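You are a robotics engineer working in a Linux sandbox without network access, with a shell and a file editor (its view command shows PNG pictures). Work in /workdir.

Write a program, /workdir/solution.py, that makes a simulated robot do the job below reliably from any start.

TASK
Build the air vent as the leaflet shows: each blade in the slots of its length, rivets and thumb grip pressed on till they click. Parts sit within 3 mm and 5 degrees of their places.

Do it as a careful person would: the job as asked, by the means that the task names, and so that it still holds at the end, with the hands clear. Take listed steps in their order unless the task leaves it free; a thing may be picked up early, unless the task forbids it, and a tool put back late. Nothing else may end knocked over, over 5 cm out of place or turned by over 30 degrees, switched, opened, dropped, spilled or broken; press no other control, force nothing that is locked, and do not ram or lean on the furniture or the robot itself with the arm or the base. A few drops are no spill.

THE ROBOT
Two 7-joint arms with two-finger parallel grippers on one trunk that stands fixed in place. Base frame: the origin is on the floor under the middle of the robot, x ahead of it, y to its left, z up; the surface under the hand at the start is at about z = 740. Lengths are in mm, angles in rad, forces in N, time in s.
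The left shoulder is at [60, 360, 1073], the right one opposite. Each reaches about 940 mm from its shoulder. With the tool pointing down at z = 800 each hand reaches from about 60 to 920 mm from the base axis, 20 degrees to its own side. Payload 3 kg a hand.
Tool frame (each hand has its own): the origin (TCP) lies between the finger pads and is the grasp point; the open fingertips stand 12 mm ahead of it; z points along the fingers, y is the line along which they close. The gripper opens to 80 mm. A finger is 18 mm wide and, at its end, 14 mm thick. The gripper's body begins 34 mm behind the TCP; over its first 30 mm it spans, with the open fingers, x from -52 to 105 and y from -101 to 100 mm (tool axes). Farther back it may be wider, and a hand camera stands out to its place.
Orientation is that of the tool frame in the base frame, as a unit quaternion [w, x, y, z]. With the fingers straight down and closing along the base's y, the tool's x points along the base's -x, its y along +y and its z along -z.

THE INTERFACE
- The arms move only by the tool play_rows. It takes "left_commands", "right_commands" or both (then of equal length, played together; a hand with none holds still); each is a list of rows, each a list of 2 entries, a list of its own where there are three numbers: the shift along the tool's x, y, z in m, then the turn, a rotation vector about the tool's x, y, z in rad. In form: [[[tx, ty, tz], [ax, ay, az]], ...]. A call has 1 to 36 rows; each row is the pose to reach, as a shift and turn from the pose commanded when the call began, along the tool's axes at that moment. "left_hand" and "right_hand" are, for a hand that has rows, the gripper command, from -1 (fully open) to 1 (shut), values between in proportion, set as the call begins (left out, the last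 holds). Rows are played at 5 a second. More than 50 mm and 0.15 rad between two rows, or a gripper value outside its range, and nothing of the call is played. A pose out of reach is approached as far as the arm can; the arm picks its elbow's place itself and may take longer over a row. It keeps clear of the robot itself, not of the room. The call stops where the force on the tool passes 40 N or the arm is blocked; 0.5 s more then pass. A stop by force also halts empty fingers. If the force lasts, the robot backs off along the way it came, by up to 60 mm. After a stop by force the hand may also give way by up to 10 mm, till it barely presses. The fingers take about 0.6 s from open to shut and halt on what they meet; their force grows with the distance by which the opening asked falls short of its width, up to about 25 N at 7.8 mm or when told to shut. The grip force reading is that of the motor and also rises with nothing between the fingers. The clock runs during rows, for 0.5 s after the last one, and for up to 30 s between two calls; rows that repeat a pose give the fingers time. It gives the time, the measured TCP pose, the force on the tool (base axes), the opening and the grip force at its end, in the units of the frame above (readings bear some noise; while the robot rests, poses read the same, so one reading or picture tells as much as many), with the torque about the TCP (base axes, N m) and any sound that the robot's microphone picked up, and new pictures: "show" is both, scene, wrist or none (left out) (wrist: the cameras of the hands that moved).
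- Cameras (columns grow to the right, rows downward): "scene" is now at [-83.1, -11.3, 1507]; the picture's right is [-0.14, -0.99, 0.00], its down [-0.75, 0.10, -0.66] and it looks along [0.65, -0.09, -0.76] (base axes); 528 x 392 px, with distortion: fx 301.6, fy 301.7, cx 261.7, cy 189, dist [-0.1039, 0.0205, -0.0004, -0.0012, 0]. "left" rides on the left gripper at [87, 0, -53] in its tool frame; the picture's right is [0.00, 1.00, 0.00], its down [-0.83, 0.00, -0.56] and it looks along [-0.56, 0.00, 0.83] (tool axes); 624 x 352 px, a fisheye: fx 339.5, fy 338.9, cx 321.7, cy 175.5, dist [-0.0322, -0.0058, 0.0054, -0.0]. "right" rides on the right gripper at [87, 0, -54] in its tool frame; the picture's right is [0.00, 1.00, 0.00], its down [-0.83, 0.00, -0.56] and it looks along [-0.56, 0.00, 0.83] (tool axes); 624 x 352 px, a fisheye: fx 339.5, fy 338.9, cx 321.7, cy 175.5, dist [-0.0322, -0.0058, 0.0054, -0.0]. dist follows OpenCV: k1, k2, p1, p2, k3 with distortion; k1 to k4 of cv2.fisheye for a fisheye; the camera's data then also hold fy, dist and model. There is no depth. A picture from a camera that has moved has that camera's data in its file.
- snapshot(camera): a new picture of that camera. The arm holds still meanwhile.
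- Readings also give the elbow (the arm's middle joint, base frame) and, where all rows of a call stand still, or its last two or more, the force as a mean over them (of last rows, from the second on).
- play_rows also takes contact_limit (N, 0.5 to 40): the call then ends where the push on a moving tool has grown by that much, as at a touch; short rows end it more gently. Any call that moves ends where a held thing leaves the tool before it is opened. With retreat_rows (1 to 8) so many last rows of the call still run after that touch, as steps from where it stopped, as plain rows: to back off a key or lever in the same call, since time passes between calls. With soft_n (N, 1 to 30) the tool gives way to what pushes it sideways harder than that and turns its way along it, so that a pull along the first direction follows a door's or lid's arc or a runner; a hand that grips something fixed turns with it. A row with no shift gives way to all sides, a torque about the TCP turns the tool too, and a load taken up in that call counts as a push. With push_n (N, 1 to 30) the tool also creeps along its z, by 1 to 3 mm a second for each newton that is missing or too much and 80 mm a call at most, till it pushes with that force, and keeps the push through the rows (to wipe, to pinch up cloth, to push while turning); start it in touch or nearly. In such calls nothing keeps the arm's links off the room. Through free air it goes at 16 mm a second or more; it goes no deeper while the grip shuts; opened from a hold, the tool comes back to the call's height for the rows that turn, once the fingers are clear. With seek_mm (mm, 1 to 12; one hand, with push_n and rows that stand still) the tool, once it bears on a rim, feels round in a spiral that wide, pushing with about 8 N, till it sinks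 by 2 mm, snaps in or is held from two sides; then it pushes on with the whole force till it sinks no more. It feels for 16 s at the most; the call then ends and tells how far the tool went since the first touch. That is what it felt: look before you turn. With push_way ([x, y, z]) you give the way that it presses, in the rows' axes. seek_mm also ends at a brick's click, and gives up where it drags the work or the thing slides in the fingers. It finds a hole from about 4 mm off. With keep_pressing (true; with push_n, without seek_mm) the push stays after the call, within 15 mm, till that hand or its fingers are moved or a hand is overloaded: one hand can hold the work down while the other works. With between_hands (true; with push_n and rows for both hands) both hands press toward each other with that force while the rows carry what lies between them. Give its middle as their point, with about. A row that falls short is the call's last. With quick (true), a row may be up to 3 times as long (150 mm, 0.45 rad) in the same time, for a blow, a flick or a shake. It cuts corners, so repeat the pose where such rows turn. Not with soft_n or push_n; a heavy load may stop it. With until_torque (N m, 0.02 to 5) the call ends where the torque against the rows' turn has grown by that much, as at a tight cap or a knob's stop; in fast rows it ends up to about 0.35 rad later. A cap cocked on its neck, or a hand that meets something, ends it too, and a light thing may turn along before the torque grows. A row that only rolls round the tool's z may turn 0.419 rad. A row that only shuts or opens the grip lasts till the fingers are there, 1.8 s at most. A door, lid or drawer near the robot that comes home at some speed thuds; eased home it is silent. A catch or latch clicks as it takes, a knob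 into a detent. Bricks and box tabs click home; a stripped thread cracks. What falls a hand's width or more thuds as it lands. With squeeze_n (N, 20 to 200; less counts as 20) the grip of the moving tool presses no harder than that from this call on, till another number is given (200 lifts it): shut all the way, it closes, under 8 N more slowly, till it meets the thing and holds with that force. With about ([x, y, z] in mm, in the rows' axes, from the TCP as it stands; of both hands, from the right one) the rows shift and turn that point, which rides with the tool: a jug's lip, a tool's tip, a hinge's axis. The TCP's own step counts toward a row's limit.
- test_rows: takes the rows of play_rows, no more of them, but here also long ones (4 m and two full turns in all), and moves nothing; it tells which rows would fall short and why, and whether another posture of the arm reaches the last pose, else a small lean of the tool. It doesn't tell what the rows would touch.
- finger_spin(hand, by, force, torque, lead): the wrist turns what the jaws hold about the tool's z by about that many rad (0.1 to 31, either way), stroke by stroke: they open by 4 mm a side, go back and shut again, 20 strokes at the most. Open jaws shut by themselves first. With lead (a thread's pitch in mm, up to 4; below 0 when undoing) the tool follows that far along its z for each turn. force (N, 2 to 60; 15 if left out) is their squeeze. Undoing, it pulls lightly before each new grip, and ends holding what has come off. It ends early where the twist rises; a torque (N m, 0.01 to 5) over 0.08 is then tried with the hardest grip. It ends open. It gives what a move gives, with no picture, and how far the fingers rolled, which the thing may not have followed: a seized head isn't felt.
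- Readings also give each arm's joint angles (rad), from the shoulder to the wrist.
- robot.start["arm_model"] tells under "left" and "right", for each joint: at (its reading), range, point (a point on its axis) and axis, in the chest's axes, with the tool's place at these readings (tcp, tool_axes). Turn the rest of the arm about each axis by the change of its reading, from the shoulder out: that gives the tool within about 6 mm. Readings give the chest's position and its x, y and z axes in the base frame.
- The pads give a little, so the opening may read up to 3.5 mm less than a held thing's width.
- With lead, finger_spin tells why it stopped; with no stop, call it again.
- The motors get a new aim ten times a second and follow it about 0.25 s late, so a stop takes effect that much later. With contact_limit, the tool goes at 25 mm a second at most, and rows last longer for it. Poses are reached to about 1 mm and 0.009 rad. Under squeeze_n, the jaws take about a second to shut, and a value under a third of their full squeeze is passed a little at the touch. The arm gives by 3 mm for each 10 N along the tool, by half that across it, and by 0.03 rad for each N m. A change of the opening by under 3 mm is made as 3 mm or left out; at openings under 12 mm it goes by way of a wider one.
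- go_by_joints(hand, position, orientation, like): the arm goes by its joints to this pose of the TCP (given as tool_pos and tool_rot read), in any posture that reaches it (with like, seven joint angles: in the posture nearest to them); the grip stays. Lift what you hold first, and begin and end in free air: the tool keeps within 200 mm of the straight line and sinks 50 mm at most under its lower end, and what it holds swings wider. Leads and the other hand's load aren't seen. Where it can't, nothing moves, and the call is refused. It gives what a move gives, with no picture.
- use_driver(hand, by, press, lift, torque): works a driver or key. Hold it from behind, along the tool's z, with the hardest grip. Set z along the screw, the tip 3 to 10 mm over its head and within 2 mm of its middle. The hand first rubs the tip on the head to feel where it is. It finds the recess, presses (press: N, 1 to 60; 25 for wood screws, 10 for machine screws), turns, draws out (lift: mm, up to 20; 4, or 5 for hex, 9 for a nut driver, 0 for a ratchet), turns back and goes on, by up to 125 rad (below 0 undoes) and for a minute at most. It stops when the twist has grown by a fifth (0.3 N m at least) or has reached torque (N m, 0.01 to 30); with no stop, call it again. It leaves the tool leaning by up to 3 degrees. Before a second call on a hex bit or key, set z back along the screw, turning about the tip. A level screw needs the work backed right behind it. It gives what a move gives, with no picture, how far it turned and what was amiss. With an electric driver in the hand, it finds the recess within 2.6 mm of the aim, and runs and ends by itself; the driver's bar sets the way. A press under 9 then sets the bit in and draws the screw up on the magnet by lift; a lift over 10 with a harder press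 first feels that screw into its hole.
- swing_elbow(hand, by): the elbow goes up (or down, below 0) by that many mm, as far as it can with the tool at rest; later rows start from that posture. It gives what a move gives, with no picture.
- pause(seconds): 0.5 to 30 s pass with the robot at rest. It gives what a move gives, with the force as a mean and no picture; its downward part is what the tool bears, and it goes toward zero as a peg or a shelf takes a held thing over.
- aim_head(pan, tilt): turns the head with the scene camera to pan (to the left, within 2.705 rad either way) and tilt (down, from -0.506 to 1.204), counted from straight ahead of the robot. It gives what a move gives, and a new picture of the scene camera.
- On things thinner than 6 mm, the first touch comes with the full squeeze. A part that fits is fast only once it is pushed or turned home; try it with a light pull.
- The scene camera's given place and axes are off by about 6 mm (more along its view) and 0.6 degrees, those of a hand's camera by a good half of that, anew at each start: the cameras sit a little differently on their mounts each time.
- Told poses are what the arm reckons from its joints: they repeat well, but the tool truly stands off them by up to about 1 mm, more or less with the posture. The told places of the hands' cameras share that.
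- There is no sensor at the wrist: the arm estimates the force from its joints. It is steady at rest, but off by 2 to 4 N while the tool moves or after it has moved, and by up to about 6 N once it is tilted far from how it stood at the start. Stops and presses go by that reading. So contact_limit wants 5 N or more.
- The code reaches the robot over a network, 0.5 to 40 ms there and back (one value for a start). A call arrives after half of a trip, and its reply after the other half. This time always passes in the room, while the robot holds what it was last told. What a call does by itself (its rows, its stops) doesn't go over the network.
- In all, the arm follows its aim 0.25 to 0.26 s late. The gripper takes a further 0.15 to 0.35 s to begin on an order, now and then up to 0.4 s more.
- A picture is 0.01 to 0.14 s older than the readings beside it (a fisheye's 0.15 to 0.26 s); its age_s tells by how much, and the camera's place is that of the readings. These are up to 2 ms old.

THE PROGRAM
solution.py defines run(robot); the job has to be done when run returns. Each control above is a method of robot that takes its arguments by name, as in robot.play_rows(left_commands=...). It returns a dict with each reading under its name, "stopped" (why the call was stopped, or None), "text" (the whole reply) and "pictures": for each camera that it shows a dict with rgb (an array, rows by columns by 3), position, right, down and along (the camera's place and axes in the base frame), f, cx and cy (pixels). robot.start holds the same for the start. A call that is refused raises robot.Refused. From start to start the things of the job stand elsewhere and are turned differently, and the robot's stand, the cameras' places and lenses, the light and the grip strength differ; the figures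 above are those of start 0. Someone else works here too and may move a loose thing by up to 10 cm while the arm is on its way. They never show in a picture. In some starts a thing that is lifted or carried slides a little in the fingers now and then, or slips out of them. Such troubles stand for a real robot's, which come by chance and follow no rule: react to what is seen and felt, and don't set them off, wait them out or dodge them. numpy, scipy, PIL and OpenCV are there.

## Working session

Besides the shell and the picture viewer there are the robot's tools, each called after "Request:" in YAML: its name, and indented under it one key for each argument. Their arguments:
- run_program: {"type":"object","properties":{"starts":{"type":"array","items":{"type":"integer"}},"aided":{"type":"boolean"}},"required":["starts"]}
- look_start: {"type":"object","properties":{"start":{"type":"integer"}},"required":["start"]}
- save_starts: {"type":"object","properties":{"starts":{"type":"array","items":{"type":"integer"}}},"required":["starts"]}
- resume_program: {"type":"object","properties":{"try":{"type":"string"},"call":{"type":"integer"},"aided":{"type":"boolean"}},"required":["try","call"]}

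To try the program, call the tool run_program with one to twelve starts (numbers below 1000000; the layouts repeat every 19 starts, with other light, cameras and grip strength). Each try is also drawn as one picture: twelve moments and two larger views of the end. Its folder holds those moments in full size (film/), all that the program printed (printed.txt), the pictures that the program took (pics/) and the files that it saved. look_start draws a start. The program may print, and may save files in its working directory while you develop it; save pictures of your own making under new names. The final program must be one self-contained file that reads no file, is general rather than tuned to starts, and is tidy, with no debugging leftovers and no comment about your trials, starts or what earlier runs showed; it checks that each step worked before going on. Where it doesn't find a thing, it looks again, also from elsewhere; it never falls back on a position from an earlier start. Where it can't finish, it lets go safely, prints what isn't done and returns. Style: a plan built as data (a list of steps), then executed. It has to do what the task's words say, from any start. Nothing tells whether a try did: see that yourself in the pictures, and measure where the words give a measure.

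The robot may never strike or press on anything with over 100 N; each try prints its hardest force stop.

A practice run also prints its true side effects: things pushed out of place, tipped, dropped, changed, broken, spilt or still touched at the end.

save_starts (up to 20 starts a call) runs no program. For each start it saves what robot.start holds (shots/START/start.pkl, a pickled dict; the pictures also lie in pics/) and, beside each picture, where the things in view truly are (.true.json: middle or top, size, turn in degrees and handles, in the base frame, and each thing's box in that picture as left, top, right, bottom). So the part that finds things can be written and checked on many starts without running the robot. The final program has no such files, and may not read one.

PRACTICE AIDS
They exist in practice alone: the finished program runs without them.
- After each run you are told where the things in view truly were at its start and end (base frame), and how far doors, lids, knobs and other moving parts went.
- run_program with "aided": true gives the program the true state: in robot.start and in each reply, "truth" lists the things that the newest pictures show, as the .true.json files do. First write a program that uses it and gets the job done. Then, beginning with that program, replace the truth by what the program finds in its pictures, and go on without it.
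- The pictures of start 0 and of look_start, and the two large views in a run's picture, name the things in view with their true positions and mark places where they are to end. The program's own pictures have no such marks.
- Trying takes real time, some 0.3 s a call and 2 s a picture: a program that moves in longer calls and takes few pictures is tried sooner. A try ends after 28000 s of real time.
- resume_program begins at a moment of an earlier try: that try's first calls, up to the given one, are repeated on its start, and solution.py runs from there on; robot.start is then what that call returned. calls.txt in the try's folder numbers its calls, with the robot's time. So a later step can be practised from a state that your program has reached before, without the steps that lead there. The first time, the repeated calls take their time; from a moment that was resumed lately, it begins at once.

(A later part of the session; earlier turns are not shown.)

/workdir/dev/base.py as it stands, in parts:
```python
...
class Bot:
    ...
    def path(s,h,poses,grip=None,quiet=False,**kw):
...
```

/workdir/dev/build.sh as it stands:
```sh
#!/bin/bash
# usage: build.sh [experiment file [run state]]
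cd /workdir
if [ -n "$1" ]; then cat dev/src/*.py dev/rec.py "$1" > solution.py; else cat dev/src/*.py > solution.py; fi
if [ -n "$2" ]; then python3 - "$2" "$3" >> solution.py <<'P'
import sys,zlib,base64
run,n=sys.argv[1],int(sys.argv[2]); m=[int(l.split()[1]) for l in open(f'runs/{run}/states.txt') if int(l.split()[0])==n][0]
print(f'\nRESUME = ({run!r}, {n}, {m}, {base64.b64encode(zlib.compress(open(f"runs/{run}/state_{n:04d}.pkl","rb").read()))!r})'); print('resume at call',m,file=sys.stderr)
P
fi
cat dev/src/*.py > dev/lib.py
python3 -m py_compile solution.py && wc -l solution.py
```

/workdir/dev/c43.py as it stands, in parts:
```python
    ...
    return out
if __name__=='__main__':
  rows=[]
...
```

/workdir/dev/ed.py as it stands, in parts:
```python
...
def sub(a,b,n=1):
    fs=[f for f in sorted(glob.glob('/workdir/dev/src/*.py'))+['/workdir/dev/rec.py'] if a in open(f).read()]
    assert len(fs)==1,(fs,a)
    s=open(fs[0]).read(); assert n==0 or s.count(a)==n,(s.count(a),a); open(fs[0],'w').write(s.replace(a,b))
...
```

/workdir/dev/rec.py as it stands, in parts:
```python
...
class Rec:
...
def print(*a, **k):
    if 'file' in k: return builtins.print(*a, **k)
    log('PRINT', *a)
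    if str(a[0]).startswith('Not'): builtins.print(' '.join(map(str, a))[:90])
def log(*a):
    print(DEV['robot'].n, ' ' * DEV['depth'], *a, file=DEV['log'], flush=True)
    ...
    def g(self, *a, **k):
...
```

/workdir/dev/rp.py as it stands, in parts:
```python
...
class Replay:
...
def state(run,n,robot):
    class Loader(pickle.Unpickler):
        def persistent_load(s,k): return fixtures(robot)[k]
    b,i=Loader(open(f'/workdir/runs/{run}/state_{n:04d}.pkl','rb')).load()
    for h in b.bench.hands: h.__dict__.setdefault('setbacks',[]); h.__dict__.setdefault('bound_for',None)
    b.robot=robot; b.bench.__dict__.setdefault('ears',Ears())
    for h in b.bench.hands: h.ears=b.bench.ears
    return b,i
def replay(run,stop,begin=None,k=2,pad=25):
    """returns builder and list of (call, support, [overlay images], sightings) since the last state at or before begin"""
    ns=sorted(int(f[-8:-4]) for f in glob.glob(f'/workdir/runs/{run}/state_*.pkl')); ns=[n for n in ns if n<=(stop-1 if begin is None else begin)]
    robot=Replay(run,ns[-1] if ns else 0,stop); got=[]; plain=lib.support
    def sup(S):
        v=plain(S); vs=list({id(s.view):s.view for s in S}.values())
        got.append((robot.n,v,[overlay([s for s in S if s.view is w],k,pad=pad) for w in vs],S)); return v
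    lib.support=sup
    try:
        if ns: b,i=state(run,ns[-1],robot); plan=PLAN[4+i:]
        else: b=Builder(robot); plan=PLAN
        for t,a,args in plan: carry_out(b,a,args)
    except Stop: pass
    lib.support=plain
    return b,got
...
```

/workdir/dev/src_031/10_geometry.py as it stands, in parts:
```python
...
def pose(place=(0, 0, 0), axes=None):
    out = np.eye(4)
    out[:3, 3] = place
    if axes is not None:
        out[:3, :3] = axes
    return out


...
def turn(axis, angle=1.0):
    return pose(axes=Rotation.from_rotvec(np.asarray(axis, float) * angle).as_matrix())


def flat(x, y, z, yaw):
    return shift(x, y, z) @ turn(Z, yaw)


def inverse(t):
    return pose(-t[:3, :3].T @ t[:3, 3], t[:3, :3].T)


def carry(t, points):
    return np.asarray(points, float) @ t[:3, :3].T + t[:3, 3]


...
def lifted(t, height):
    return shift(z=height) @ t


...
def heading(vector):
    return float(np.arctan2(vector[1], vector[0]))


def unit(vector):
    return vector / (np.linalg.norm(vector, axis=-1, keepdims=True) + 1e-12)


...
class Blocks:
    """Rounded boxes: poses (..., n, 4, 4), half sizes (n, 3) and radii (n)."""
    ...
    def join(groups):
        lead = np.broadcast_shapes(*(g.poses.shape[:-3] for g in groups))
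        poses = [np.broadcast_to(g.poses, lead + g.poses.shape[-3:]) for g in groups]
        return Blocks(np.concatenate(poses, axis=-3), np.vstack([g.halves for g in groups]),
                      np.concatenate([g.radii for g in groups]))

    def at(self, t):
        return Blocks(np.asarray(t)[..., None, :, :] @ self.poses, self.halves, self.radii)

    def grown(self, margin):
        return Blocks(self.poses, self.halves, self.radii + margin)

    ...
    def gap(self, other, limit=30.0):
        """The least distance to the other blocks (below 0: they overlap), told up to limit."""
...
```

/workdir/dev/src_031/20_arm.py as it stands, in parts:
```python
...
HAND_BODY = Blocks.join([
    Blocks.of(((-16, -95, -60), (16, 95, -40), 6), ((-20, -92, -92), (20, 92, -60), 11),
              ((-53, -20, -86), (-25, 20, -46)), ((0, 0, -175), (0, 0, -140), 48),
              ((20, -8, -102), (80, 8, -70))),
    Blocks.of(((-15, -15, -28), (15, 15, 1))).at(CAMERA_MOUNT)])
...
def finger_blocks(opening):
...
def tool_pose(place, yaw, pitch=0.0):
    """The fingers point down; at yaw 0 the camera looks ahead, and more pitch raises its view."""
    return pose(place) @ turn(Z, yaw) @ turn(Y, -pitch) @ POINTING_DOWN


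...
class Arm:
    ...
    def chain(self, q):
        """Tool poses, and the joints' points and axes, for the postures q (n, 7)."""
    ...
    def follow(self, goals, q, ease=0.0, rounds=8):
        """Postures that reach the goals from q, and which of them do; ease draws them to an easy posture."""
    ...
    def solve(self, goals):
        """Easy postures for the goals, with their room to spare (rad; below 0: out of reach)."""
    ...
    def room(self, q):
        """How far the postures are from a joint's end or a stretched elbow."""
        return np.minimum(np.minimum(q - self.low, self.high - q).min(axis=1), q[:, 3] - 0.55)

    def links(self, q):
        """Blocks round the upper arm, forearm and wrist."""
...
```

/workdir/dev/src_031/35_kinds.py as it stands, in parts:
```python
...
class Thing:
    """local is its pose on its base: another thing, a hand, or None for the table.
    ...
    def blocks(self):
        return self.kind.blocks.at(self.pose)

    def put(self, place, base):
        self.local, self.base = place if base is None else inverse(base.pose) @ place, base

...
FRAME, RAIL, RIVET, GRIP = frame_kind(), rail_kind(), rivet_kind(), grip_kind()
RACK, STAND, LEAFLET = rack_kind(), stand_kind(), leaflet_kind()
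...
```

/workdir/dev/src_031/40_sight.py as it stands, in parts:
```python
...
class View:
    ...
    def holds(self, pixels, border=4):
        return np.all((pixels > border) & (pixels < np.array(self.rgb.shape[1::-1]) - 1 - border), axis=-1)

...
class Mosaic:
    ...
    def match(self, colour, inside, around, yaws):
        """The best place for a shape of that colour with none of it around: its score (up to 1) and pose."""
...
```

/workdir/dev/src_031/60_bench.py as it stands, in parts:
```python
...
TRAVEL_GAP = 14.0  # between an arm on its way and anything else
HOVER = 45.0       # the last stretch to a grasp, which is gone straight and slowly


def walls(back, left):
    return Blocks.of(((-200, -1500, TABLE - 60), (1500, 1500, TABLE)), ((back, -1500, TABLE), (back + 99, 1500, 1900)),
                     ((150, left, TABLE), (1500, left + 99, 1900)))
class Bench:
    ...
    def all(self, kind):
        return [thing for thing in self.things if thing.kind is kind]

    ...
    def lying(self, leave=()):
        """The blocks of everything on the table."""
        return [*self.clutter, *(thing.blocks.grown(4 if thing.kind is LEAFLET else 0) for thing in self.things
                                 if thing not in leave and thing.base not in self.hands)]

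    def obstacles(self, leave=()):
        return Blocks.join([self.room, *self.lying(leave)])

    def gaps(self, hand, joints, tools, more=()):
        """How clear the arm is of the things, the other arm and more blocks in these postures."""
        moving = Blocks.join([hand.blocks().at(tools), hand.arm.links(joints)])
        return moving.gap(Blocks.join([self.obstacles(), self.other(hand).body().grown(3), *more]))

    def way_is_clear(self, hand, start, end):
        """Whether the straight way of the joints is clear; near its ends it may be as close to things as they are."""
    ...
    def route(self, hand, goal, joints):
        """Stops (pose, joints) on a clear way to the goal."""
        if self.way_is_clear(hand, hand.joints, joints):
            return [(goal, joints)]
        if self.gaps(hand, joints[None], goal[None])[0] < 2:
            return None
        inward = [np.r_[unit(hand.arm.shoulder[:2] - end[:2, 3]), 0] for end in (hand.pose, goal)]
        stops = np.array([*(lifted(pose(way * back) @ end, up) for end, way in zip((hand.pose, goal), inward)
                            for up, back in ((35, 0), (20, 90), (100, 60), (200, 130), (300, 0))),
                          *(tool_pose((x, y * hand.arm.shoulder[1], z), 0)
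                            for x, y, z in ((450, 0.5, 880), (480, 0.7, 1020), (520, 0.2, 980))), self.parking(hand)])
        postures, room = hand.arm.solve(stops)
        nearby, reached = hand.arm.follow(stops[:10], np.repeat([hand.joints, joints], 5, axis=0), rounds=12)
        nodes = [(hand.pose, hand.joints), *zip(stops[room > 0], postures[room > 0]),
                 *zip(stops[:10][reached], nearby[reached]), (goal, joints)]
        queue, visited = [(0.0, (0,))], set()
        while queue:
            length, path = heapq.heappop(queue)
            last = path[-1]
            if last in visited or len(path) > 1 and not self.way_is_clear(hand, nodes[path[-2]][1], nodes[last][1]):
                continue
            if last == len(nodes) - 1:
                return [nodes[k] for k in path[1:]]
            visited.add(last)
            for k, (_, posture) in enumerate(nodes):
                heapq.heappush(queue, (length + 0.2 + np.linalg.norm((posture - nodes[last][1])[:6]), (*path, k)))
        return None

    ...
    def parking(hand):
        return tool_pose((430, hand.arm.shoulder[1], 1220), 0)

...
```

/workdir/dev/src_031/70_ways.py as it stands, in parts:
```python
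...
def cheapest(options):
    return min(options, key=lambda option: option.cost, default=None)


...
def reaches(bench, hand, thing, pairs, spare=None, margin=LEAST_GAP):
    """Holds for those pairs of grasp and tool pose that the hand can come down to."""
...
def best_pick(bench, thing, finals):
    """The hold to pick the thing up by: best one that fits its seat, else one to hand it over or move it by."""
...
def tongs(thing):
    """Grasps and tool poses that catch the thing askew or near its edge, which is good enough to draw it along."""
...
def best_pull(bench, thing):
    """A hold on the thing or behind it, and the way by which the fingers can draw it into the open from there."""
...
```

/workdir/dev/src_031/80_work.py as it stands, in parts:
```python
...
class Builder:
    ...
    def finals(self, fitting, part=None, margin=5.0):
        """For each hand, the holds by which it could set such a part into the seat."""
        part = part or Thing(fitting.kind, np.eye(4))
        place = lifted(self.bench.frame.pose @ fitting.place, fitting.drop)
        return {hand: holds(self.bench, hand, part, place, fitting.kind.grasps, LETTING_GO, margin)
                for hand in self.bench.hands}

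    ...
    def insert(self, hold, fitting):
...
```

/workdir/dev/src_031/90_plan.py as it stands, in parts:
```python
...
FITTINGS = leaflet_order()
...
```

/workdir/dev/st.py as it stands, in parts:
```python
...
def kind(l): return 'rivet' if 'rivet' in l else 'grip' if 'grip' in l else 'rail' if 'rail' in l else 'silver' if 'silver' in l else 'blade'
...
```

```bash
cd /workdir/dev && cat > c61.py <<'P'
from rp import *
run='031_start180'
robot=Replay(run,690,690); b,i=state(run,690,robot); bench=b.bench
(g,)=bench.all(GRIP); print(g.pose.round(2),g.sure)
h=bench.hands[1]; h.setbacks.clear()
hold,way=best_pull(bench,g); print(way,hold.cost,hold.tool.round(2),hold.joints,h.opening,h.pose[:3,3],h.joints)
above=lifted(hold.tool,HOVER)
for t in bench.things: 
    print(t.kind.name, round(float(h.blocks().at(above).gap(t.blocks.grown(4 if t.kind is LEAFLET else 0),60)),1), round(float(HAND_BODY.at(above).gap(t.blocks.grown(4 if t.kind is LEAFLET else 0),60)),1), h.arm.links(hold.joints[None]).gap(t.blocks,60))
print('room',h.blocks().at(above).gap(bench.room,60),h.arm.links(hold.joints[None]).gap(bench.room,60))
print(bench.gaps(h,hold.joints[None],above[None]), bench.gaps(h,h.joints[None],h.pose[None]))
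print(bench.route(h,above,hold.joints))
P
python3 c61.py; cat src/20_arm.py | sed -n 1,118p
```

```text
[[  -0.71   -0.      0.7   917.99]
 [  -0.7     0.     -0.71 -227.72]
 [   0.     -1.     -0.    746.5 ]
 [   0.      0.      0.      1.  ]] True
[-41.63 -17.1   -0.  ] 3.306848545588003 [[   0.65    0.37    0.67  913.03]
 [   0.26   -0.93    0.27 -232.65]
 [   0.72   -0.     -0.7   756.8 ]
 [   0.      0.      0.      1.  ]] [-0.18  1.32  0.47  1.09 -0.52  0.06 -3.24] 80.1 [ 833.6 -226.1  875.4] [ 0.07  0.86  0.14  1.35 -0.22  0.7   0.3 ]
frame 60.0 60.0 [60.]
leaflet 7.5 7.5 [60.]
leaflet 60.0 60.0 [60.]
blade rack 60.0 60.0 [60.]
rivet stand 60.0 60.0 [53.2]
keeper rail 60.0 60.0 [60.]
keeper rail 60.0 60.0 [60.]
thumb grip 42.6 60.0 [60.]
rivet 60.0 60.0 [60.]
rivet 60.0 60.0 [60.]
rivet 60.0 60.0 [60.]
rivet 60.0 60.0 [60.]
black 153 mm blade 60.0 60.0 [60.]
black 177 mm blade 60.0 60.0 [60.]
black 137 mm blade 60.0 60.0 [60.]
silver 161 mm blade 60.0 60.0 [60.]
black 185 mm blade 60.0 60.0 [60.]
black 145 mm blade 60.0 60.0 [60.]
black 169 mm blade 60.0 60.0 [60.]
room 48.364198256071646 [60.]
[7.49] [30.]
None
# ---------------------------------------------------------------- the arms

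FINGERTIP = 12.4
POINTING_DOWN = turn(Y, np.pi)
CAMERA_MOUNT = pose((86.6, 0, -53.4), squared_up(np.array([[0, -.8264, -.563], [1, 0, 0], [0, -.563, .8264]])))
HAND_BODY = Blocks.join([
    Blocks.of(((-16, -95, -60), (16, 95, -40), 6), ((-20, -92, -92), (20, 92, -60), 11),
              ((-53, -20, -86), (-25, 20, -46)), ((0, 0, -175), (0, 0, -140), 48),
              ((20, -8, -102), (80, 8, -70))),
    Blocks.of(((-15, -15, -28), (15, 15, 1))).at(CAMERA_MOUNT)])
EASY_POSTURE = np.array([0.0, 0.0, 0.25, 2.0, 0.0, 0.9, -0.8])
POSTURE_WEIGHTS = np.array([0.15, 0.15, 1.0, 0.1, 0.25, 0.1, 0.05])


@functools.lru_cache(maxsize=200)
def finger_blocks(opening):
    half = opening / 2
    return Blocks.of(*[box for s in (-1, 1) for box in (
        ((-6, s * half, 9), (6, s * (half + 14), FINGERTIP)),
        ((-9.5, s * half, -5), (9.5, s * (half + 14), 9.5)),
        ((-10, s * (half + 8), -13), (10, s * (half + 20), -5)),
        ((-10.5, s * (half + 8), -36), (10.5, s * (half + 27), -13)))])


def hand_blocks(opening):
    return Blocks.join([finger_blocks(opening), HAND_BODY])


def tool_pose(place, yaw, pitch=0.0):
    """The fingers point down; at yaw 0 the camera looks ahead, and more pitch raises its view."""
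    return pose(place) @ turn(Z, yaw) @ turn(Y, -pitch) @ POINTING_DOWN


def viewing_pose(target, distance, yaw, pitch=0.0):
    """The tool pose that has target in the middle of the hand camera's picture."""
    tool = tool_pose((0, 0, 0), yaw, pitch)
    return pose(np.asarray(target, float) - carry(tool @ CAMERA_MOUNT, distance * Z)) @ tool


class Arm:
    """Kinematics of one arm; every method takes many postures or poses at once."""

    def __init__(self, model, chest):
        self.rest = np.array(model['at'])
        self.low, self.high = np.array(model['range']).T
        self.points = carry(chest, model['point'])
        self.axes = unit(np.array(model['axis']) @ chest[:3, :3].T)
        self.tool = chest @ pose(model['tcp'], squared_up(np.array(model['tool_axes']).T))
        self.shoulder = self.points[0]

    def chain(self, q):
        """Tool poses, and the joints' points and axes, for the postures q (n, 7)."""
        t = np.tile(np.eye(4), (len(q), 1, 1))
        points, axes = np.empty((2, len(q), 7, 3))
        for k, (point, axis) in enumerate(zip(self.points, self.axes)):
            points[:, k] = t[:, :3, :3] @ point + t[:, :3, 3]
            axes[:, k] = t[:, :3, :3] @ axis
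            angle = (q[:, k] - self.rest[k])[:, None, None]
            skew = np.cross(np.eye(3), axis)
            joint = np.tile(np.eye(4), (len(q), 1, 1))
            joint[:, :3, :3] += np.sin(angle) * skew + (1 - np.cos(angle)) * (skew @ skew)
            joint[:, :3, 3] = point - joint[:, :3, :3] @ point
            t = t @ joint
        return t @ self.tool, points, axes

    def follow(self, goals, q, ease=0.0, rounds=8):
        """Postures that reach the goals from q, and which of them do; ease draws them to an easy posture."""
        q = np.array(q, float)
        for k in range(rounds + 1):
            tools, points, axes = self.chain(q)
            error = np.hstack([(goals[:, :3, 3] - tools[:, :3, 3]) / 400, Rotation.from_matrix(
                goals[:, :3, :3] @ tools[:, :3, :3].swapaxes(1, 2)).as_rotvec()])
            if k == rounds:
                break
            jacobian = np.concatenate([np.cross(axes, tools[:, None, :3, 3] - points) / 400, axes], axis=2)
            solver = jacobian @ np.linalg.inv(jacobian.swapaxes(1, 2) @ jacobian + 2e-4 * np.eye(6))
            wish = (EASY_POSTURE - q) * POSTURE_WEIGHTS
            wish += 3 * (np.maximum(self.low + 0.5 - q, 0) - np.maximum(q - self.high + 0.5, 0))
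            wish *= ease if k < rounds - 4 else 0.0
            move = wish + (solver @ (error - np.einsum('nk,nkl->nl', wish, jacobian))[..., None])[..., 0]
            move *= np.minimum(1, 0.4 / (np.abs(move).max(axis=1, keepdims=True) + 1e-9))
            q = np.clip(q + move, self.low, self.high)
        return q, np.linalg.norm(error, axis=1) < 0.003

    def solve(self, goals):
        """Easy postures for the goals, with their room to spare (rad; below 0: out of reach)."""
        goals = np.asarray(goals)
        q = np.tile(EASY_POSTURE, (len(goals), 1))
        q[:, 0] = self.rest[0] + self.axes[0, 2] * (
            np.arctan2(*(goals[:, 1::-1, 3] - self.shoulder[1::-1]).T) - heading(self.tool[:3, 3] - self.shoulder))
        q[:, 2] = 0
        tools, _, axes = self.chain(q)
        twist = Rotation.from_matrix(goals[:, :3, :3] @ tools[:, :3, :3].swapaxes(1, 2)).as_quat()
        roll = 2 * np.arctan2((twist[:, :3] * axes[:, 6]).sum(axis=1), twist[:, 3])
        q[:, 6] = np.clip(q[:, 6] + (roll + np.pi) % (2 * np.pi) - np.pi, self.low[6], self.high[6])
        q, reached = self.follow(goals, q, ease=0.5, rounds=26)
        return q, np.where(reached, self.room(q), -1.0)

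    def room(self, q):
        """How far the postures are from a joint's end or a stretched elbow."""
        return np.minimum(np.minimum(q - self.low, self.high - q).min(axis=1), q[:, 3] - 0.55)

    def links(self, q):
        """Blocks round the upper arm, forearm and wrist."""
        tools, points, axes = self.chain(q)
        ends = [(points[:, 1], points[:, 3], 75), (points[:, 3], points[:, 5], 70),
                (points[:, 5] - 55 * axes[:, 5], points[:, 5] + 55 * axes[:, 5], 52)]
        back = unit(points[:, 6] - tools[:, :3, 3])
        ends.append((points[:, 6] + 70 * back, points[:, 6] + 145 * back, 50))
        poses = np.tile(np.eye(4), (len(q), len(ends), 1, 1))
        for k, (a, b, _) in enumerate(ends):
            along = unit(b - a)
            across = unit(np.cross(along, [0.31, 0.57, 0.76]))
            poses[:, k, :3] = np.stack([along, across, np.cross(along, across), (a + b) / 2], axis=-1)
        halves = np.array([[np.linalg.norm(b[0] - a[0]) / 2, 0, 0] for a, b, _ in ends])
        return Blocks(poses, halves, np.array([radius for _, _, radius in ends], float))
```

```bash
cd /workdir/dev && cat >> c61.py <<'P'
print('----')
hand=h; goal=above; joints=hold.joints
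way=np.r_[unit(hand.arm.shoulder[:2]-goal[:2,3]),0]
cands=[(f'in {back} up {up}',lifted(pose(way*back)@goal,up)) for up,back in ((35,0),(20,90),(100,60),(200,130),(300,0))]
cands+=[(f'ring {k}',pose(60*np.array([np.cos(k*np.pi/4),np.sin(k*np.pi/4),0.2]))@goal) for k in range(8)]
for name,c in cands:
    q,ok=hand.arm.follow(c[None],joints[None],rounds=12)
    js=np.linspace(joints,q[0],8); T=hand.arm.chain(js)[0]
    print(name,ok,hand.arm.room(q).round(2),bench.gaps(hand,js,T).round(0),bench.way_is_clear(hand,q[0],joints),bench.way_is_clear(hand,hand.joints,q[0]))
c=[hold for hand in bench.free_hands for hold in reaches(bench,hand,g,tongs(g))]
for x in c: print(x.hand.side,round(x.cost,1),x.tool[:3,3].round(0),x.tool[:3,2].round(2),x.joints)
print(bench.all(LEAFLET)[0].pose.round(2))
P
python3 c61.py | sed -n '/----/,$p'
```

```text
----
in 0 up 35 [ True] [0.43] [7. 7. 7. 7. 7. 7. 7. 7.] False False
in 90 up 20 [ True] [0.35] [ 7.  5.  9. 21. 30. 30. 30. 30.] False True
in 60 up 100 [ True] [0.53] [ 7.  7. 14. 28. 30. 30. 30. 30.] False True
in 130 up 200 [ True] [0.55] [ 7. 15. 30. 30. 30. 30. 30. 30.] False True
in 0 up 300 [ True] [0.43] [ 7.  9. 19. 30. 30. 30. 30. 30.] False True
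ring 0 [False] [-0.26] [ 7.  6.  4.  5.  8. 13. 18. 24.] False False
ring 1 [False] [-0.06] [  7.   8.   4.   1.  -3. -10. -18. -29.] False False
ring 2 [ True] [0.42] [  7.  -1.  -9. -17. -19. -21. -22. -24.] False False
ring 3 [ True] [0.49] [ 7. -1. -4. -1.  3. -1. -4. -3.] False False
ring 4 [ True] [0.43] [ 7.  5.  3. 10. 18. 27. 30. 30.] False True
ring 5 [ True] [0.46] [ 7. 14. 20. 26. 30. 30. 30. 30.] True True
ring 6 [ True] [0.31] [ 7. 16. 25. 30. 30. 30. 30. 30.] True True
ring 7 [ True] [0.12] [ 7.  9. 13. 17. 23. 30. 30. 30.] False False
right 4.2 [ 913. -233.  757.] [ 0.54  0.22 -0.81] [-0.12  1.28  0.42  1.03 -0.4   0.31 -3.29]
right 5.8 [ 918. -228.  757.] [ 0.67  0.27 -0.7 ] [-0.16  1.34  0.47  1.05 -0.5   0.08 -3.25]
right 3.3 [ 913. -233.  757.] [ 0.67  0.27 -0.7 ] [-0.18  1.32  0.47  1.09 -0.52  0.06 -3.24]
[[  1.     0.09  -0.   818.14]
 [ -0.09   1.    -0.    81.13]
 [ -0.     0.     1.   746.11]
 [  0.     0.     0.     1.  ]]
```

View /workdir/runs/031_start180/film.png

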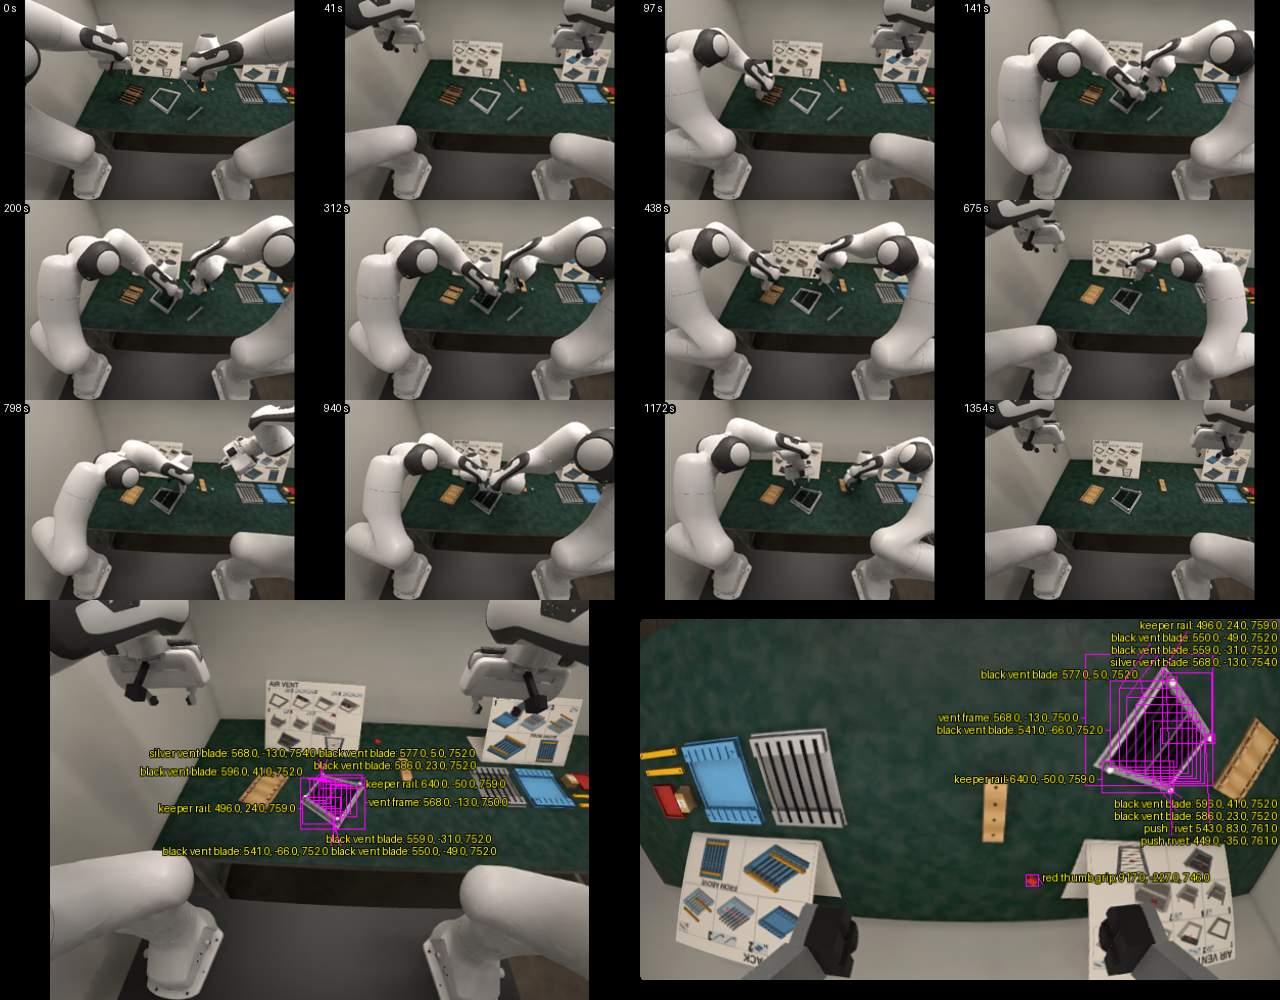

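```bash
cd /workdir && python3 - <<'P'
import sys; sys.path.insert(0,'/workdir/dev')
from ed import *
sub('''        inward = [np.r_[unit(hand.arm.shoulder[:2] - end[:2, 3]), 0] for end in (hand.pose, goal)]
        stops = np.array([*(lifted(pose(way * back) @ end, up) for end, way in zip((hand.pose, goal), inward)
                            for up, back in ((35, 0), (20, 90), (100, 60), (200, 130), (300, 0))),
                          *(tool_pose((x, y * hand.arm.shoulder[1], z), 0)
                            for x, y, z in ((450, 0.5, 880), (480, 0.7, 1020), (520, 0.2, 980))), self.parking(hand)])
        postures, room = hand.arm.solve(stops)
        nearby, reached = hand.arm.follow(stops[:10], np.repeat([hand.joints, joints], 5, axis=0), rounds=12)
        nodes = [(hand.pose, hand.joints), *zip(stops[room > 0], postures[room > 0]),
                 *zip(stops[:10][reached], nearby[reached]), (goal, joints)]
''','''        exits = np.array([pose(carry(turn(Z, heading(hand.arm.shoulder - end[:3, 3])), way)) @ end
                          for end in (hand.pose, goal) for way in WAYS_OUT])
        stops = np.array([*exits, self.parking(hand),
                          *(tool_pose((x, y * hand.arm.shoulder[1], z), 0)
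                            for x, y, z in ((450, 0.5, 880), (480, 0.7, 1020), (520, 0.2, 980)))])
        postures, room = hand.arm.solve(stops)
        nearby, reached = hand.arm.follow(exits, np.repeat([hand.joints, joints], len(WAYS_OUT), axis=0), rounds=12)
        nodes = [(hand.pose, hand.joints), *zip(stops[room > 0], postures[room > 0]),
                 *zip(exits[reached], nearby[reached]), (goal, joints)]
''',1)
sub('''HOVER = 45.0       # the last stretch to a grasp, which is gone straight and slowly
''','''HOVER = 45.0       # the last stretch to a grasp, which is gone straight and slowly

# Shifts that may lead out of a tight place: toward the shoulder, aside and up.
WAYS_OUT = ((0, 0, 35), (90, 0, 20), (60, 0, 100), (130, 0, 200), (0, 0, 300), (30, 60, 15), (30, -60, 15))
''',1)
P
dev/build.sh dev/e0.py; cd dev; python3 c61.py | grep -B1 -A6 "^\[(array" | cut -c1-150 | head -12; grep -n "def carry" -A4 src/10_geometry.py; grep -n "def heading" -A3 src/10_geometry.py
cat > c62.py <<'P'
from rp import *
import re
rows=[]
for f in sorted(glob.glob('/workdir/runs/0[23]*/log.txt')):
    for l in open(f):
        if ' survey frame' in l:
            it=[(n.strip(),*map(float,(x,y,z,a))) for n,x,y,z,a in re.findall(r'([a-z ]+)@\(([-\d.]+),([-\d.]+),([-\d.]+) ([-\d.]+)\)',l)]
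            L=[t for t in it if t[0]=='leaflet' and abs(t[2])<400]
            if not L: continue
            L=L[0]; P=inverse(flat(L[1],L[2],0,np.radians(L[4])))
            for t in it:
                if t[0] in('rivet','thumb grip','keeper rail'):
                    q=carry(P,np.array([t[1],t[2],0.])); rows.append((f.split('/')[-2].split('start')[1],t[0],t[1],t[2],q[0],q[1]))
            break
rows=list({(r[0],r[1],round(r[2]/20),round(r[3]/20)):r for r in rows}.values())
print(len({r[0] for r in rows}),len(rows))
pickle.dump(rows,open('loose.pkl','wb'))
near=[r for r in rows if r[4]>-90 and r[5]>-340]
for r in sorted(near,key=lambda r:-r[4])[:40]: print(r[0],r[1],*[round(v) for v in r[2:]])
P
python3 c62.py
```

```text
2535 solution.py
[7.49] [30.]
[(array([[   0.65,    0.37,    0.67,  892.22],
       [   0.26,   -0.93,    0.27, -296.43],
       [   0.72,   -0.  ,   -0.7 ,  816.8 ],
       [   0.  ,    0.  ,    0.  ,    1.  ]]), array([-0.35,  1.21,  0.52,  1.31, -0.56,  0.01, -3.29])), (array([[   0.65,    0.37,    0.67,  913.03]
       [   0.26,   -0.93,    0.27, -232.65],
       [   0.72,   -0.  ,   -0.7 ,  801.8 ],
       [   0.  ,    0.  ,    0.  ,    1.  ]]), array([-0.18,  1.32,  0.47,  1.09, -0.52,  0.06, -3.24]))]
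65:def carry(t, points):
66-    return np.asarray(points, float) @ t[:3, :3].T + t[:3, 3]
67-
68-
69-def nudge(step):
108:def heading(vector):
109-    return float(np.arctan2(vector[1], vector[0]))
110-
111-
92 637
149 rivet 866 -192 139 -257
35 rivet 866 -192 139 -260
130 rivet 866 -194 138 -258
54 rivet 866 -194 136 -260
187 rivet 864 -192 136 -259
111 rivet 864 -192 136 -260
28 thumb grip 924 -226 133 -299
104 thumb grip 924 -224 132 -298
123 thumb grip 921 -226 132 -298
66 thumb grip 918 -229 126 -301
180 thumb grip 916 -232 125 -303
47 thumb grip 916 -232 124 -302
28 rivet 856 -252 68 -329
180 rivet 856 -252 67 -328
104 rivet 856 -249 67 -328
123 rivet 854 -252 67 -329
47 rivet 856 -252 66 -327
66 rivet 854 -252 63 -329
22 rivet 791 -234 62 -313
136 rivet 791 -234 62 -312
41 rivet 791 -234 61 -311
155 rivet 791 -234 61 -313
133 rivet 778 -376 37 -302
38 rivet 778 -374 36 -302
19 rivet 776 -376 35 -303
152 rivet 776 -376 35 -303
57 rivet 774 -376 34 -302
36 rivet 768 -334 32 -340
44 keeper rail 801 -329 32 -325
188 rivet 766 -334 32 -337
120 keeper rail 801 -329 31 -326
131 rivet 766 -334 31 -338
158 keeper rail 801 -326 30 -325
101 keeper rail 798 -326 29 -323
25 keeper rail 798 -326 29 -323
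156 rivet 784 -229 25 -298
42 rivet 781 -232 21 -299
137 rivet 781 -232 18 -297
68 rivet 738 -314 -16 -274
163 rivet 738 -314 -18 -274
```

```bash
cd /workdir/dev && cat > c63.py <<'P'
from rp import *
import sys,time
seed=int(sys.argv[1]); rng=np.random.default_rng(seed); T=time.time()
runs=sorted(d.split('/')[-1] for d in glob.glob('/workdir/runs/031_*'))
tal={}
while time.time()-T<float(sys.argv[2]):
    run=runs[rng.integers(len(runs))]
    ns=sorted(int(f[-8:-4]) for f in glob.glob(f'/workdir/runs/{run}/state_*.pkl'))
    class R: start=None; Refused=Exception
    for n in ns[::-1]:
        b,i=state(run,n,R); bench=b.bench
        if len(bench.free_hands)==2 and bench.all(GRIP)[0].base is None: break
    for h in bench.hands: h.setbacks.clear()
    bench.things=[t for t in bench.things if t.kind is not GRIP]
    L=min(bench.all(LEAFLET),key=lambda t:abs(t.pose[1,3]))
    kind=(GRIP,RIVET)[rng.integers(2)]
    while True:
        q=np.array([rng.uniform(-90,160),rng.uniform(-400,60),0]); p=carry(L.pose,q)
        t=Thing(kind,flat(p[0],p[1],0,rng.uniform(0,6.28))@kind.rests[0],sure=True)
        if p[0]<945 and t.blocks.gap(L.blocks,60)>25 and t.blocks.gap(Blocks.join(bench.lying()),60)>20: break
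    bench.things.append(t)
    for h in bench.hands:
        h.pose=bench.parking(h); h.joints=h.arm.solve([h.pose])[0][0]; h.opening=80
    res=[]; start=t.pose
    for k in range(5):
        hold=best_pick(bench,t,b.finals(FITTINGS[-1] if kind is GRIP else FITTINGS[-2],t)) if kind is GRIP else cheapest([x for h in bench.hands for x in holds(bench,h,t,t.pose,kind.grasps)])
        way=None
        if not hold:
            pull=best_pull(bench,t)
            if not pull: res.append('NONE'); break
            hold,way=pull
        r=bench.route(hold.hand,lifted(hold.tool,HOVER),hold.joints)
        if not r: res.append('NOROUTE'); break
        res.append('pull' if way is not None else 'pick')
        if way is None: break
        t.put(pose(way)@t.pose,None)
    key=' '.join(res); tal[key]=tal.get(key,0)+1
    if res[-1]!='pick': print(run,kind.name,p[:2].round(),q[:2].round(),round(np.degrees(heading(start[:3,0]))),key,flush=True)
print(tal)
P
export OMP_NUM_THREADS=1 OPENBLAS_NUM_THREADS=1; python3 c63.py 1 400 > /tmp/a.txt 2>&1 & python3 c63.py 2 400 > /tmp/b.txt 2>&1; wait; tail -25 /tmp/a.txt /tmp/b.txt 2>/dev/null || (tail -n 25 /tmp/a.txt; tail -n 25 /tmp/b.txt)
```

```text
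031_start183 thumb grip [ 943. -226.] [ 128. -275.] -121 NONE
031_start183 rivet [ 943. -198.] [ 130. -246.] 167 NONE
031_start189 thumb grip [ 922. -171.] [ 155. -261.] 95 NONE
031_start188 rivet [ 893. -245.] [ 157. -247.] 169 NONE
031_start176 thumb grip [ 927. -240.] [ 153. -291.] 139 NONE
031_start173 thumb grip [ 915. -372.] [  78. -304.] -177 pull NONE
031_start176 rivet [ 925. -257.] [ 150. -308.] 145 NOROUTE
031_start187 rivet [ 873. -182.] [ 145. -249.] -78 NONE
031_start188 thumb grip [ 879. -250.] [ 143. -252.] -158 NONE
031_start173 thumb grip [ 928. -364.] [  92. -297.] -59 NONE
031_start173 rivet [ 917. -334.] [  84. -266.] -76 NONE
031_start189 rivet [ 923. -169.] [ 156. -259.] 43 NONE
031_start173 rivet [ 939. -328.] [ 106. -262.] 67 NONE
031_start183 thumb grip [ 944. -214.] [ 130. -262.] -92 NONE
031_start176 rivet [ 899. -212.] [ 127. -261.] -25 NONE
031_start173 rivet [ 931. -312.] [  99. -245.] 114 NONE
031_start178 thumb grip [ 895. -312.] [ 145. -319.] -14 NOROUTE
031_start176 rivet [ 936. -289.] [ 159. -340.] -21 NOROUTE
031_start172 thumb grip [ 882. -392.] [ 137. -277.] -169 NOROUTE
031_start181 rivet [ 913. -304.] [ 124. -270.] -160 NONE
031_start173 thumb grip [ 877. -327.] [  44. -256.] 78 pull NOROUTE
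031_start176 thumb grip [ 905. -203.] [ 133. -252.] -101 NONE
031_start173 thumb grip [ 917. -329.] [  83. -261.] -165 NONE
031_start176 rivet [ 888. -272.] [ 112. -321.] -11 NOROUTE
{'NOROUTE': 7, 'pick': 560, 'pull pick': 35, 'NONE': 18, 'pull NONE': 1, 'pull NOROUTE': 1}
031_start183 thumb grip [ 920. -226.] [ 106. -273.] 166 NONE
031_start183 rivet [ 916. -245.] [ 101. -292.] 100 NONE
031_start183 thumb grip [ 931. -245.] [ 115. -293.] 106 NONE
031_start172 thumb grip [ 895. -369.] [ 149. -253.] 17 NONE
031_start189 thumb grip [ 896. -222.] [ 131. -313.] 156 NOROUTE
031_start176 rivet [ 913. -203.] [ 141. -253.] -146 NONE
031_start173 thumb grip [ 940. -396.] [ 101. -329.] -124 pull NONE
031_start173 rivet [ 928. -352.] [  93. -285.] -109 NONE
031_start181 thumb grip [ 928. -321.] [ 140. -286.] 86 NONE
031_start180 rivet [ 937. -239.] [ 147. -308.] -18 NONE
031_start176 thumb grip [ 900. -211.] [ 128. -260.] -133 NONE
031_start180 thumb grip [ 908. -188.] [ 113. -260.] 119 NONE
031_start172 thumb grip [ 878. -380.] [ 132. -265.] 5 NONE
031_start188 rivet [ 841. -294.] [ 106. -296.] 53 NOROUTE
031_start173 rivet [ 930. -340.] [  96. -273.] -43 NONE
031_start181 rivet [ 939. -340.] [ 152. -304.] -123 NOROUTE
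031_start182 thumb grip [ 819. -295.] [  61. -255.] -131 NOROUTE
031_start172 thumb grip [ 891. -418.] [ 148. -302.] -109 NOROUTE
031_start181 thumb grip [ 924. -292.] [ 135. -258.] -67 NONE
031_start184 rivet [ 912. -409.] [ 152. -277.] -105 NONE
031_start178 rivet [ 899. -303.] [ 149. -309.] -29 NOROUTE
031_start173 rivet [ 932. -322.] [  99. -255.] 118 NONE
031_start182 rivet [ 905. -345.] [ 147. -304.] 74 NOROUTE
031_start181 rivet [ 923. -301.] [ 134. -266.] 46 NONE
{'pick': 551, 'pull pick': 32, 'NONE': 16, 'NOROUTE': 7, 'pull NONE': 1, 'pull pull pick': 2}
```

```bash
cd /workdir/dev && cat /tmp/a.txt /tmp/b.txt | grep "^031" > far.txt; cat > c64.py <<'P'
from rp import *
import sys,time,re
class R: start=None; Refused=Exception
def cases(word):
  for l in open('far.txt'):
    if word not in l: continue
    m=re.match(r'(\S+) ([a-z ]+) \[\s*(\S+)\s+(\S+)\] \[.*\] (\S+)',l); run,name,x,y,a=m.groups()
    ns=sorted(int(f[-8:-4]) for f in glob.glob(f'/workdir/runs/{run}/state_*.pkl'))
    for n in ns[::-1]:
        b,i=state(run,n,R); bench=b.bench
        if len(bench.free_hands)==2 and bench.all(GRIP)[0].base is None: break
    bench.things=[t for t in bench.things if t.kind is not GRIP]
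    kind=GRIP if 'grip' in name else RIVET
    t=Thing(kind,flat(float(x),float(y),0,np.radians(float(a)))@kind.rests[0],sure=True); bench.things.append(t)
    for h in bench.hands:
        h.setbacks.clear(); h.pose=bench.parking(h); h.joints=h.arm.solve([h.pose])[0][0]; h.opening=80
    yield l.strip(),b,t
if __name__=='__main__':
  tal={}
  for l,b,t in cases(sys.argv[1]):
    bench=b.bench; kind=t.kind; res=[]; T=time.time()
    for k in range(5):
        hold=best_pick(bench,t,b.finals(FITTINGS[-1],t)) if kind is GRIP else cheapest([x for h in bench.hands for x in holds(bench,h,t,t.pose,kind.grasps)])
        way=None
        if not hold:
            pull=best_pull(bench,t)
            if not pull: res.append('NONE'); break
            hold,way=pull
        h=hold.hand; above=lifted(hold.tool,HOVER)
        r=bench.route(h,above,hold.joints)
        if not r:
            O=bench.obstacles(); res.append('NOROUTE')
            print('   body %.1f fingers %.1f'%(HAND_BODY.at(above).gap(O),finger_blocks(80).at(above).gap(O)),h.arm.links(hold.joints[None]).gap(O),hold.joints,hold.tool[:3,2].round(2),hold.tool[:3,1].round(2))
            for k in range(8):
                c=pose(60*np.array([np.cos(k*np.pi/4),np.sin(k*np.pi/4),0.2]))@above
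                q,ok=h.arm.follow(c[None],hold.joints[None],rounds=12); js=np.linspace(hold.joints,q[0],8); G=bench.gaps(h,js,h.arm.chain(js)[0])
                if G.min()>0: print('     ',k,ok,G.round(0),bench.way_is_clear(h,q[0],hold.joints))
            break
        res.append(('pull' if way is not None else 'pick')+('' if hold.grasp.width else 'h')+('R' if abs(hold.tool[2,1])>0.2 else ''))
        if way is None: break
        t.put(pose(way)@t.pose,None)
    print(l[9:],'->',*res,round(time.time()-T)); tal[res[-1]]=tal.get(res[-1],0)+1
  print(tal)
P
python3 c64.py NOROUTE 2>&1 | cut -c1-150
```

```text
   body 9.0 fingers 30.0 [30.] [-0.01  1.27 -0.02  0.95 -0.72  0.3  -2.19] [ 0.63 -0.22 -0.75] [-0.33 -0.95  0.  ]
      0 [False] [ 9. 20. 20. 15. 12. 12. 13. 18.] False
      1 [False] [ 9. 19. 21. 16. 13. 13. 12.  4.] False
      5 [ True] [ 9.  6.  3.  9. 15. 22. 29. 30.] False
      6 [ True] [ 9. 11. 13. 17. 26. 30. 30. 30.] False
      7 [False] [ 9. 20. 21. 15. 12. 12. 14. 18.] False
181 rivet [ 933. -369.] [ 148. -334.] -19 NOROUTE -> NOROUTE 3
   body 8.8 fingers 30.0 [30.] [-0.05  1.26  0.11  0.85 -0.21  0.72  0.25] [ 0.31 -0.04 -0.95] [0.14 0.99 0.  ]
      0 [False] [9. 8. 8. 7. 6. 6. 5. 4.] False
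      5 [ True] [ 9.  5.  6. 12. 18. 24. 30. 30.] False
      6 [ True] [ 9.  9. 10. 19. 22. 22. 22. 22.] False
      7 [False] [ 9.  9.  9. 12. 18. 20. 20. 19.] False
182 rivet [ 912. -350.] [ 155. -309.] 172 NOROUTE -> NOROUTE 4
   body 6.0 fingers 20.8 [30.] [ 0.11  1.28 -0.07  0.95 -0.87  0.22 -2.02] [ 0.7  -0.15 -0.7 ] [-0.21 -0.98 -0.  ]
      6 [ True] [6. 6. 5. 5. 5. 5. 6. 6.] False
176 rivet [ 925. -257.] [ 150. -308.] 145 NOROUTE -> NOROUTE 5
   body 6.4 fingers 30.0 [30.] [ 0.02  1.15  0.07  1.08 -0.35  0.54  0.55] [ 0.4  -0.1  -0.91] [ 0.24  0.97 -0.  ]
      0 [False] [ 6. 17. 17.  9.  4.  2.  2.  4.] False
      1 [False] [ 6. 15. 20. 14.  9.  6.  5.  1.] False
      5 [ True] [ 6.  3.  5. 11. 18. 24. 30. 30.] False
      6 [ True] [ 6.  8. 10. 18. 27. 30. 30. 30.] False
178 thumb grip [ 895. -312.] [ 145. -319.] -14 NOROUTE -> NOROUTE 2
   body 3.7 fingers 3.9 [25.82] [ 0.12  1.33 -0.09  0.84 -1.07  0.34 -1.72] [ 0.72 -0.28 -0.64] [-0.36 -0.93  0.  ]
      5 [ True] [ 4.  8. 13. 19. 18. 14. 21. 29.] False
      6 [ True] [4. 3. 3. 3. 3. 3. 3. 4.] False
176 rivet [ 936. -289.] [ 159. -340.] -21 NOROUTE -> NOROUTE 3
   body 6.7 fingers 30.0 [6.46] [-0.09  1.25  0.13  0.82 -0.19  0.89  0.25] [ 0.19 -0.04 -0.98] [0.21 0.98 0.  ]
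      0 [False] [6. 6. 5. 5. 4. 3. 2. 2.] False
      6 [ True] [ 6.  8.  9.  9. 10. 11. 11. 13.] False
      7 [False] [6. 7. 7. 7. 7. 7. 7. 7.] False
172 thumb grip [ 882. -392.] [ 137. -277.] -169 NOROUTE -> NOROUTE 7
173 thumb grip [ 877. -327.] [  44. -256.] 78 pull NOROUTE -> pull pick 1
   body 6.1 fingers 30.0 [30.] [-0.04  1.19  0.19  1.14 -0.25  0.21 -3.13] [ 0.57  0.12 -0.81] [ 0.2  -0.98  0.  ]
      5 [ True] [ 6. 12. 17. 23. 28. 30. 30. 30.] True
      6 [ True] [6. 8. 8. 8. 8. 8. 8. 9.] False
176 rivet [ 888. -272.] [ 112. -321.] -11 NOROUTE -> NOROUTE 5
   body 8.1 fingers 30.0 [30.] [ 0.16  1.24  0.06  0.87 -0.44  0.72  0.88] [ 0.37 -0.17 -0.91] [0.41 0.91 0.  ]
      0 [False] [ 8. 16.  8.  4.  3.  5. 11.  7.] False
      5 [ True] [ 8.  6.  4.  1.  5. 12. 18. 26.] False
      6 [ True] [ 8. 11. 13. 16. 18. 24. 27. 28.] False
189 thumb grip [ 896. -222.] [ 131. -313.] 156 NOROUTE -> NOROUTE 2
188 rivet [ 841. -294.] [ 106. -296.] 53 NOROUTE -> pick 2
   body 3.2 fingers 30.0 [30.] [ 0.01  1.35 -0.05  0.86 -0.59  0.17 -2.4 ] [ 0.71 -0.13 -0.7 ] [-0.18 -0.98 -0.  ]
      0 [False] [ 3. 13. 19. 14. 12. 12. 13.  4.] False
      6 [ True] [ 3.  4.  5.  8. 17. 26. 30. 30.] False
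      7 [False] [ 3. 13. 19. 15. 13. 13. 15. 19.] False
181 rivet [ 939. -340.] [ 152. -304.] -123 NOROUTE -> NOROUTE 7
   body 5.9 fingers -2.1 [30.] [-0.18  0.94  0.29  1.49  0.2   0.47 -1.05] [ 0.27  0.31 -0.91] [-0.75  0.66  0.  ]
182 thumb grip [ 819. -295.] [  61. -255.] -131 NOROUTE -> NOROUTE 0
   body 11.1 fingers 30.0 [23.41] [-0.11  1.13  0.06  1.12 -0.32  0.51  0.49] [ 0.39 -0.13 -0.91] [0.33 0.95 0.  ]
      6 [ True] [11. 13. 15. 16. 18. 20. 25. 30.] False
      7 [False] [11. 26. 15.  7.  3.  2.  4.  9.] False
172 thumb grip [ 891. -418.] [ 148. -302.] -109 NOROUTE -> NOROUTE 4
   body 12.8 fingers 30.0 [15.9] [ 0.07  1.28  0.08  0.79 -0.35  0.83  0.79] [ 0.28 -0.15 -0.95] [0.48 0.87 0.  ]
      0 [False] [13. 12. 12. 11. 10.  9.  9.  8.] False
      5 [ True] [13. 16. 21. 23. 20. 16. 12. 17.] False
      6 [ True] [13. 12. 12. 12. 12. 12. 12. 13.] False
      7 [False] [13. 12. 11. 10.  9.  8.  7.  6.] False
178 rivet [ 899. -303.] [ 149. -309.] -29 NOROUTE -> NOROUTE 4
   body 10.8 fingers 30.0 [26.05] [-0.01  1.19  0.07  1.   -0.33  0.57  0.52] [ 0.39 -0.11 -0.91] [ 0.28  0.96 -0.  ]
      0 [False] [11. 18. 10.  4.  1.  0.  2.  6.] False
      5 [ True] [11.  8.  4.  0.  1.  7. 13. 19.] False
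      6 [ True] [11. 12. 14. 15. 16. 19. 27. 28.] False
      7 [False] [11. 18. 10.  4.  1.  0.  2.  6.] False
182 rivet [ 905. -345.] [ 147. -304.] 74 NOROUTE -> NOROUTE 4
{'NOROUTE': 13, 'pick': 2}
```

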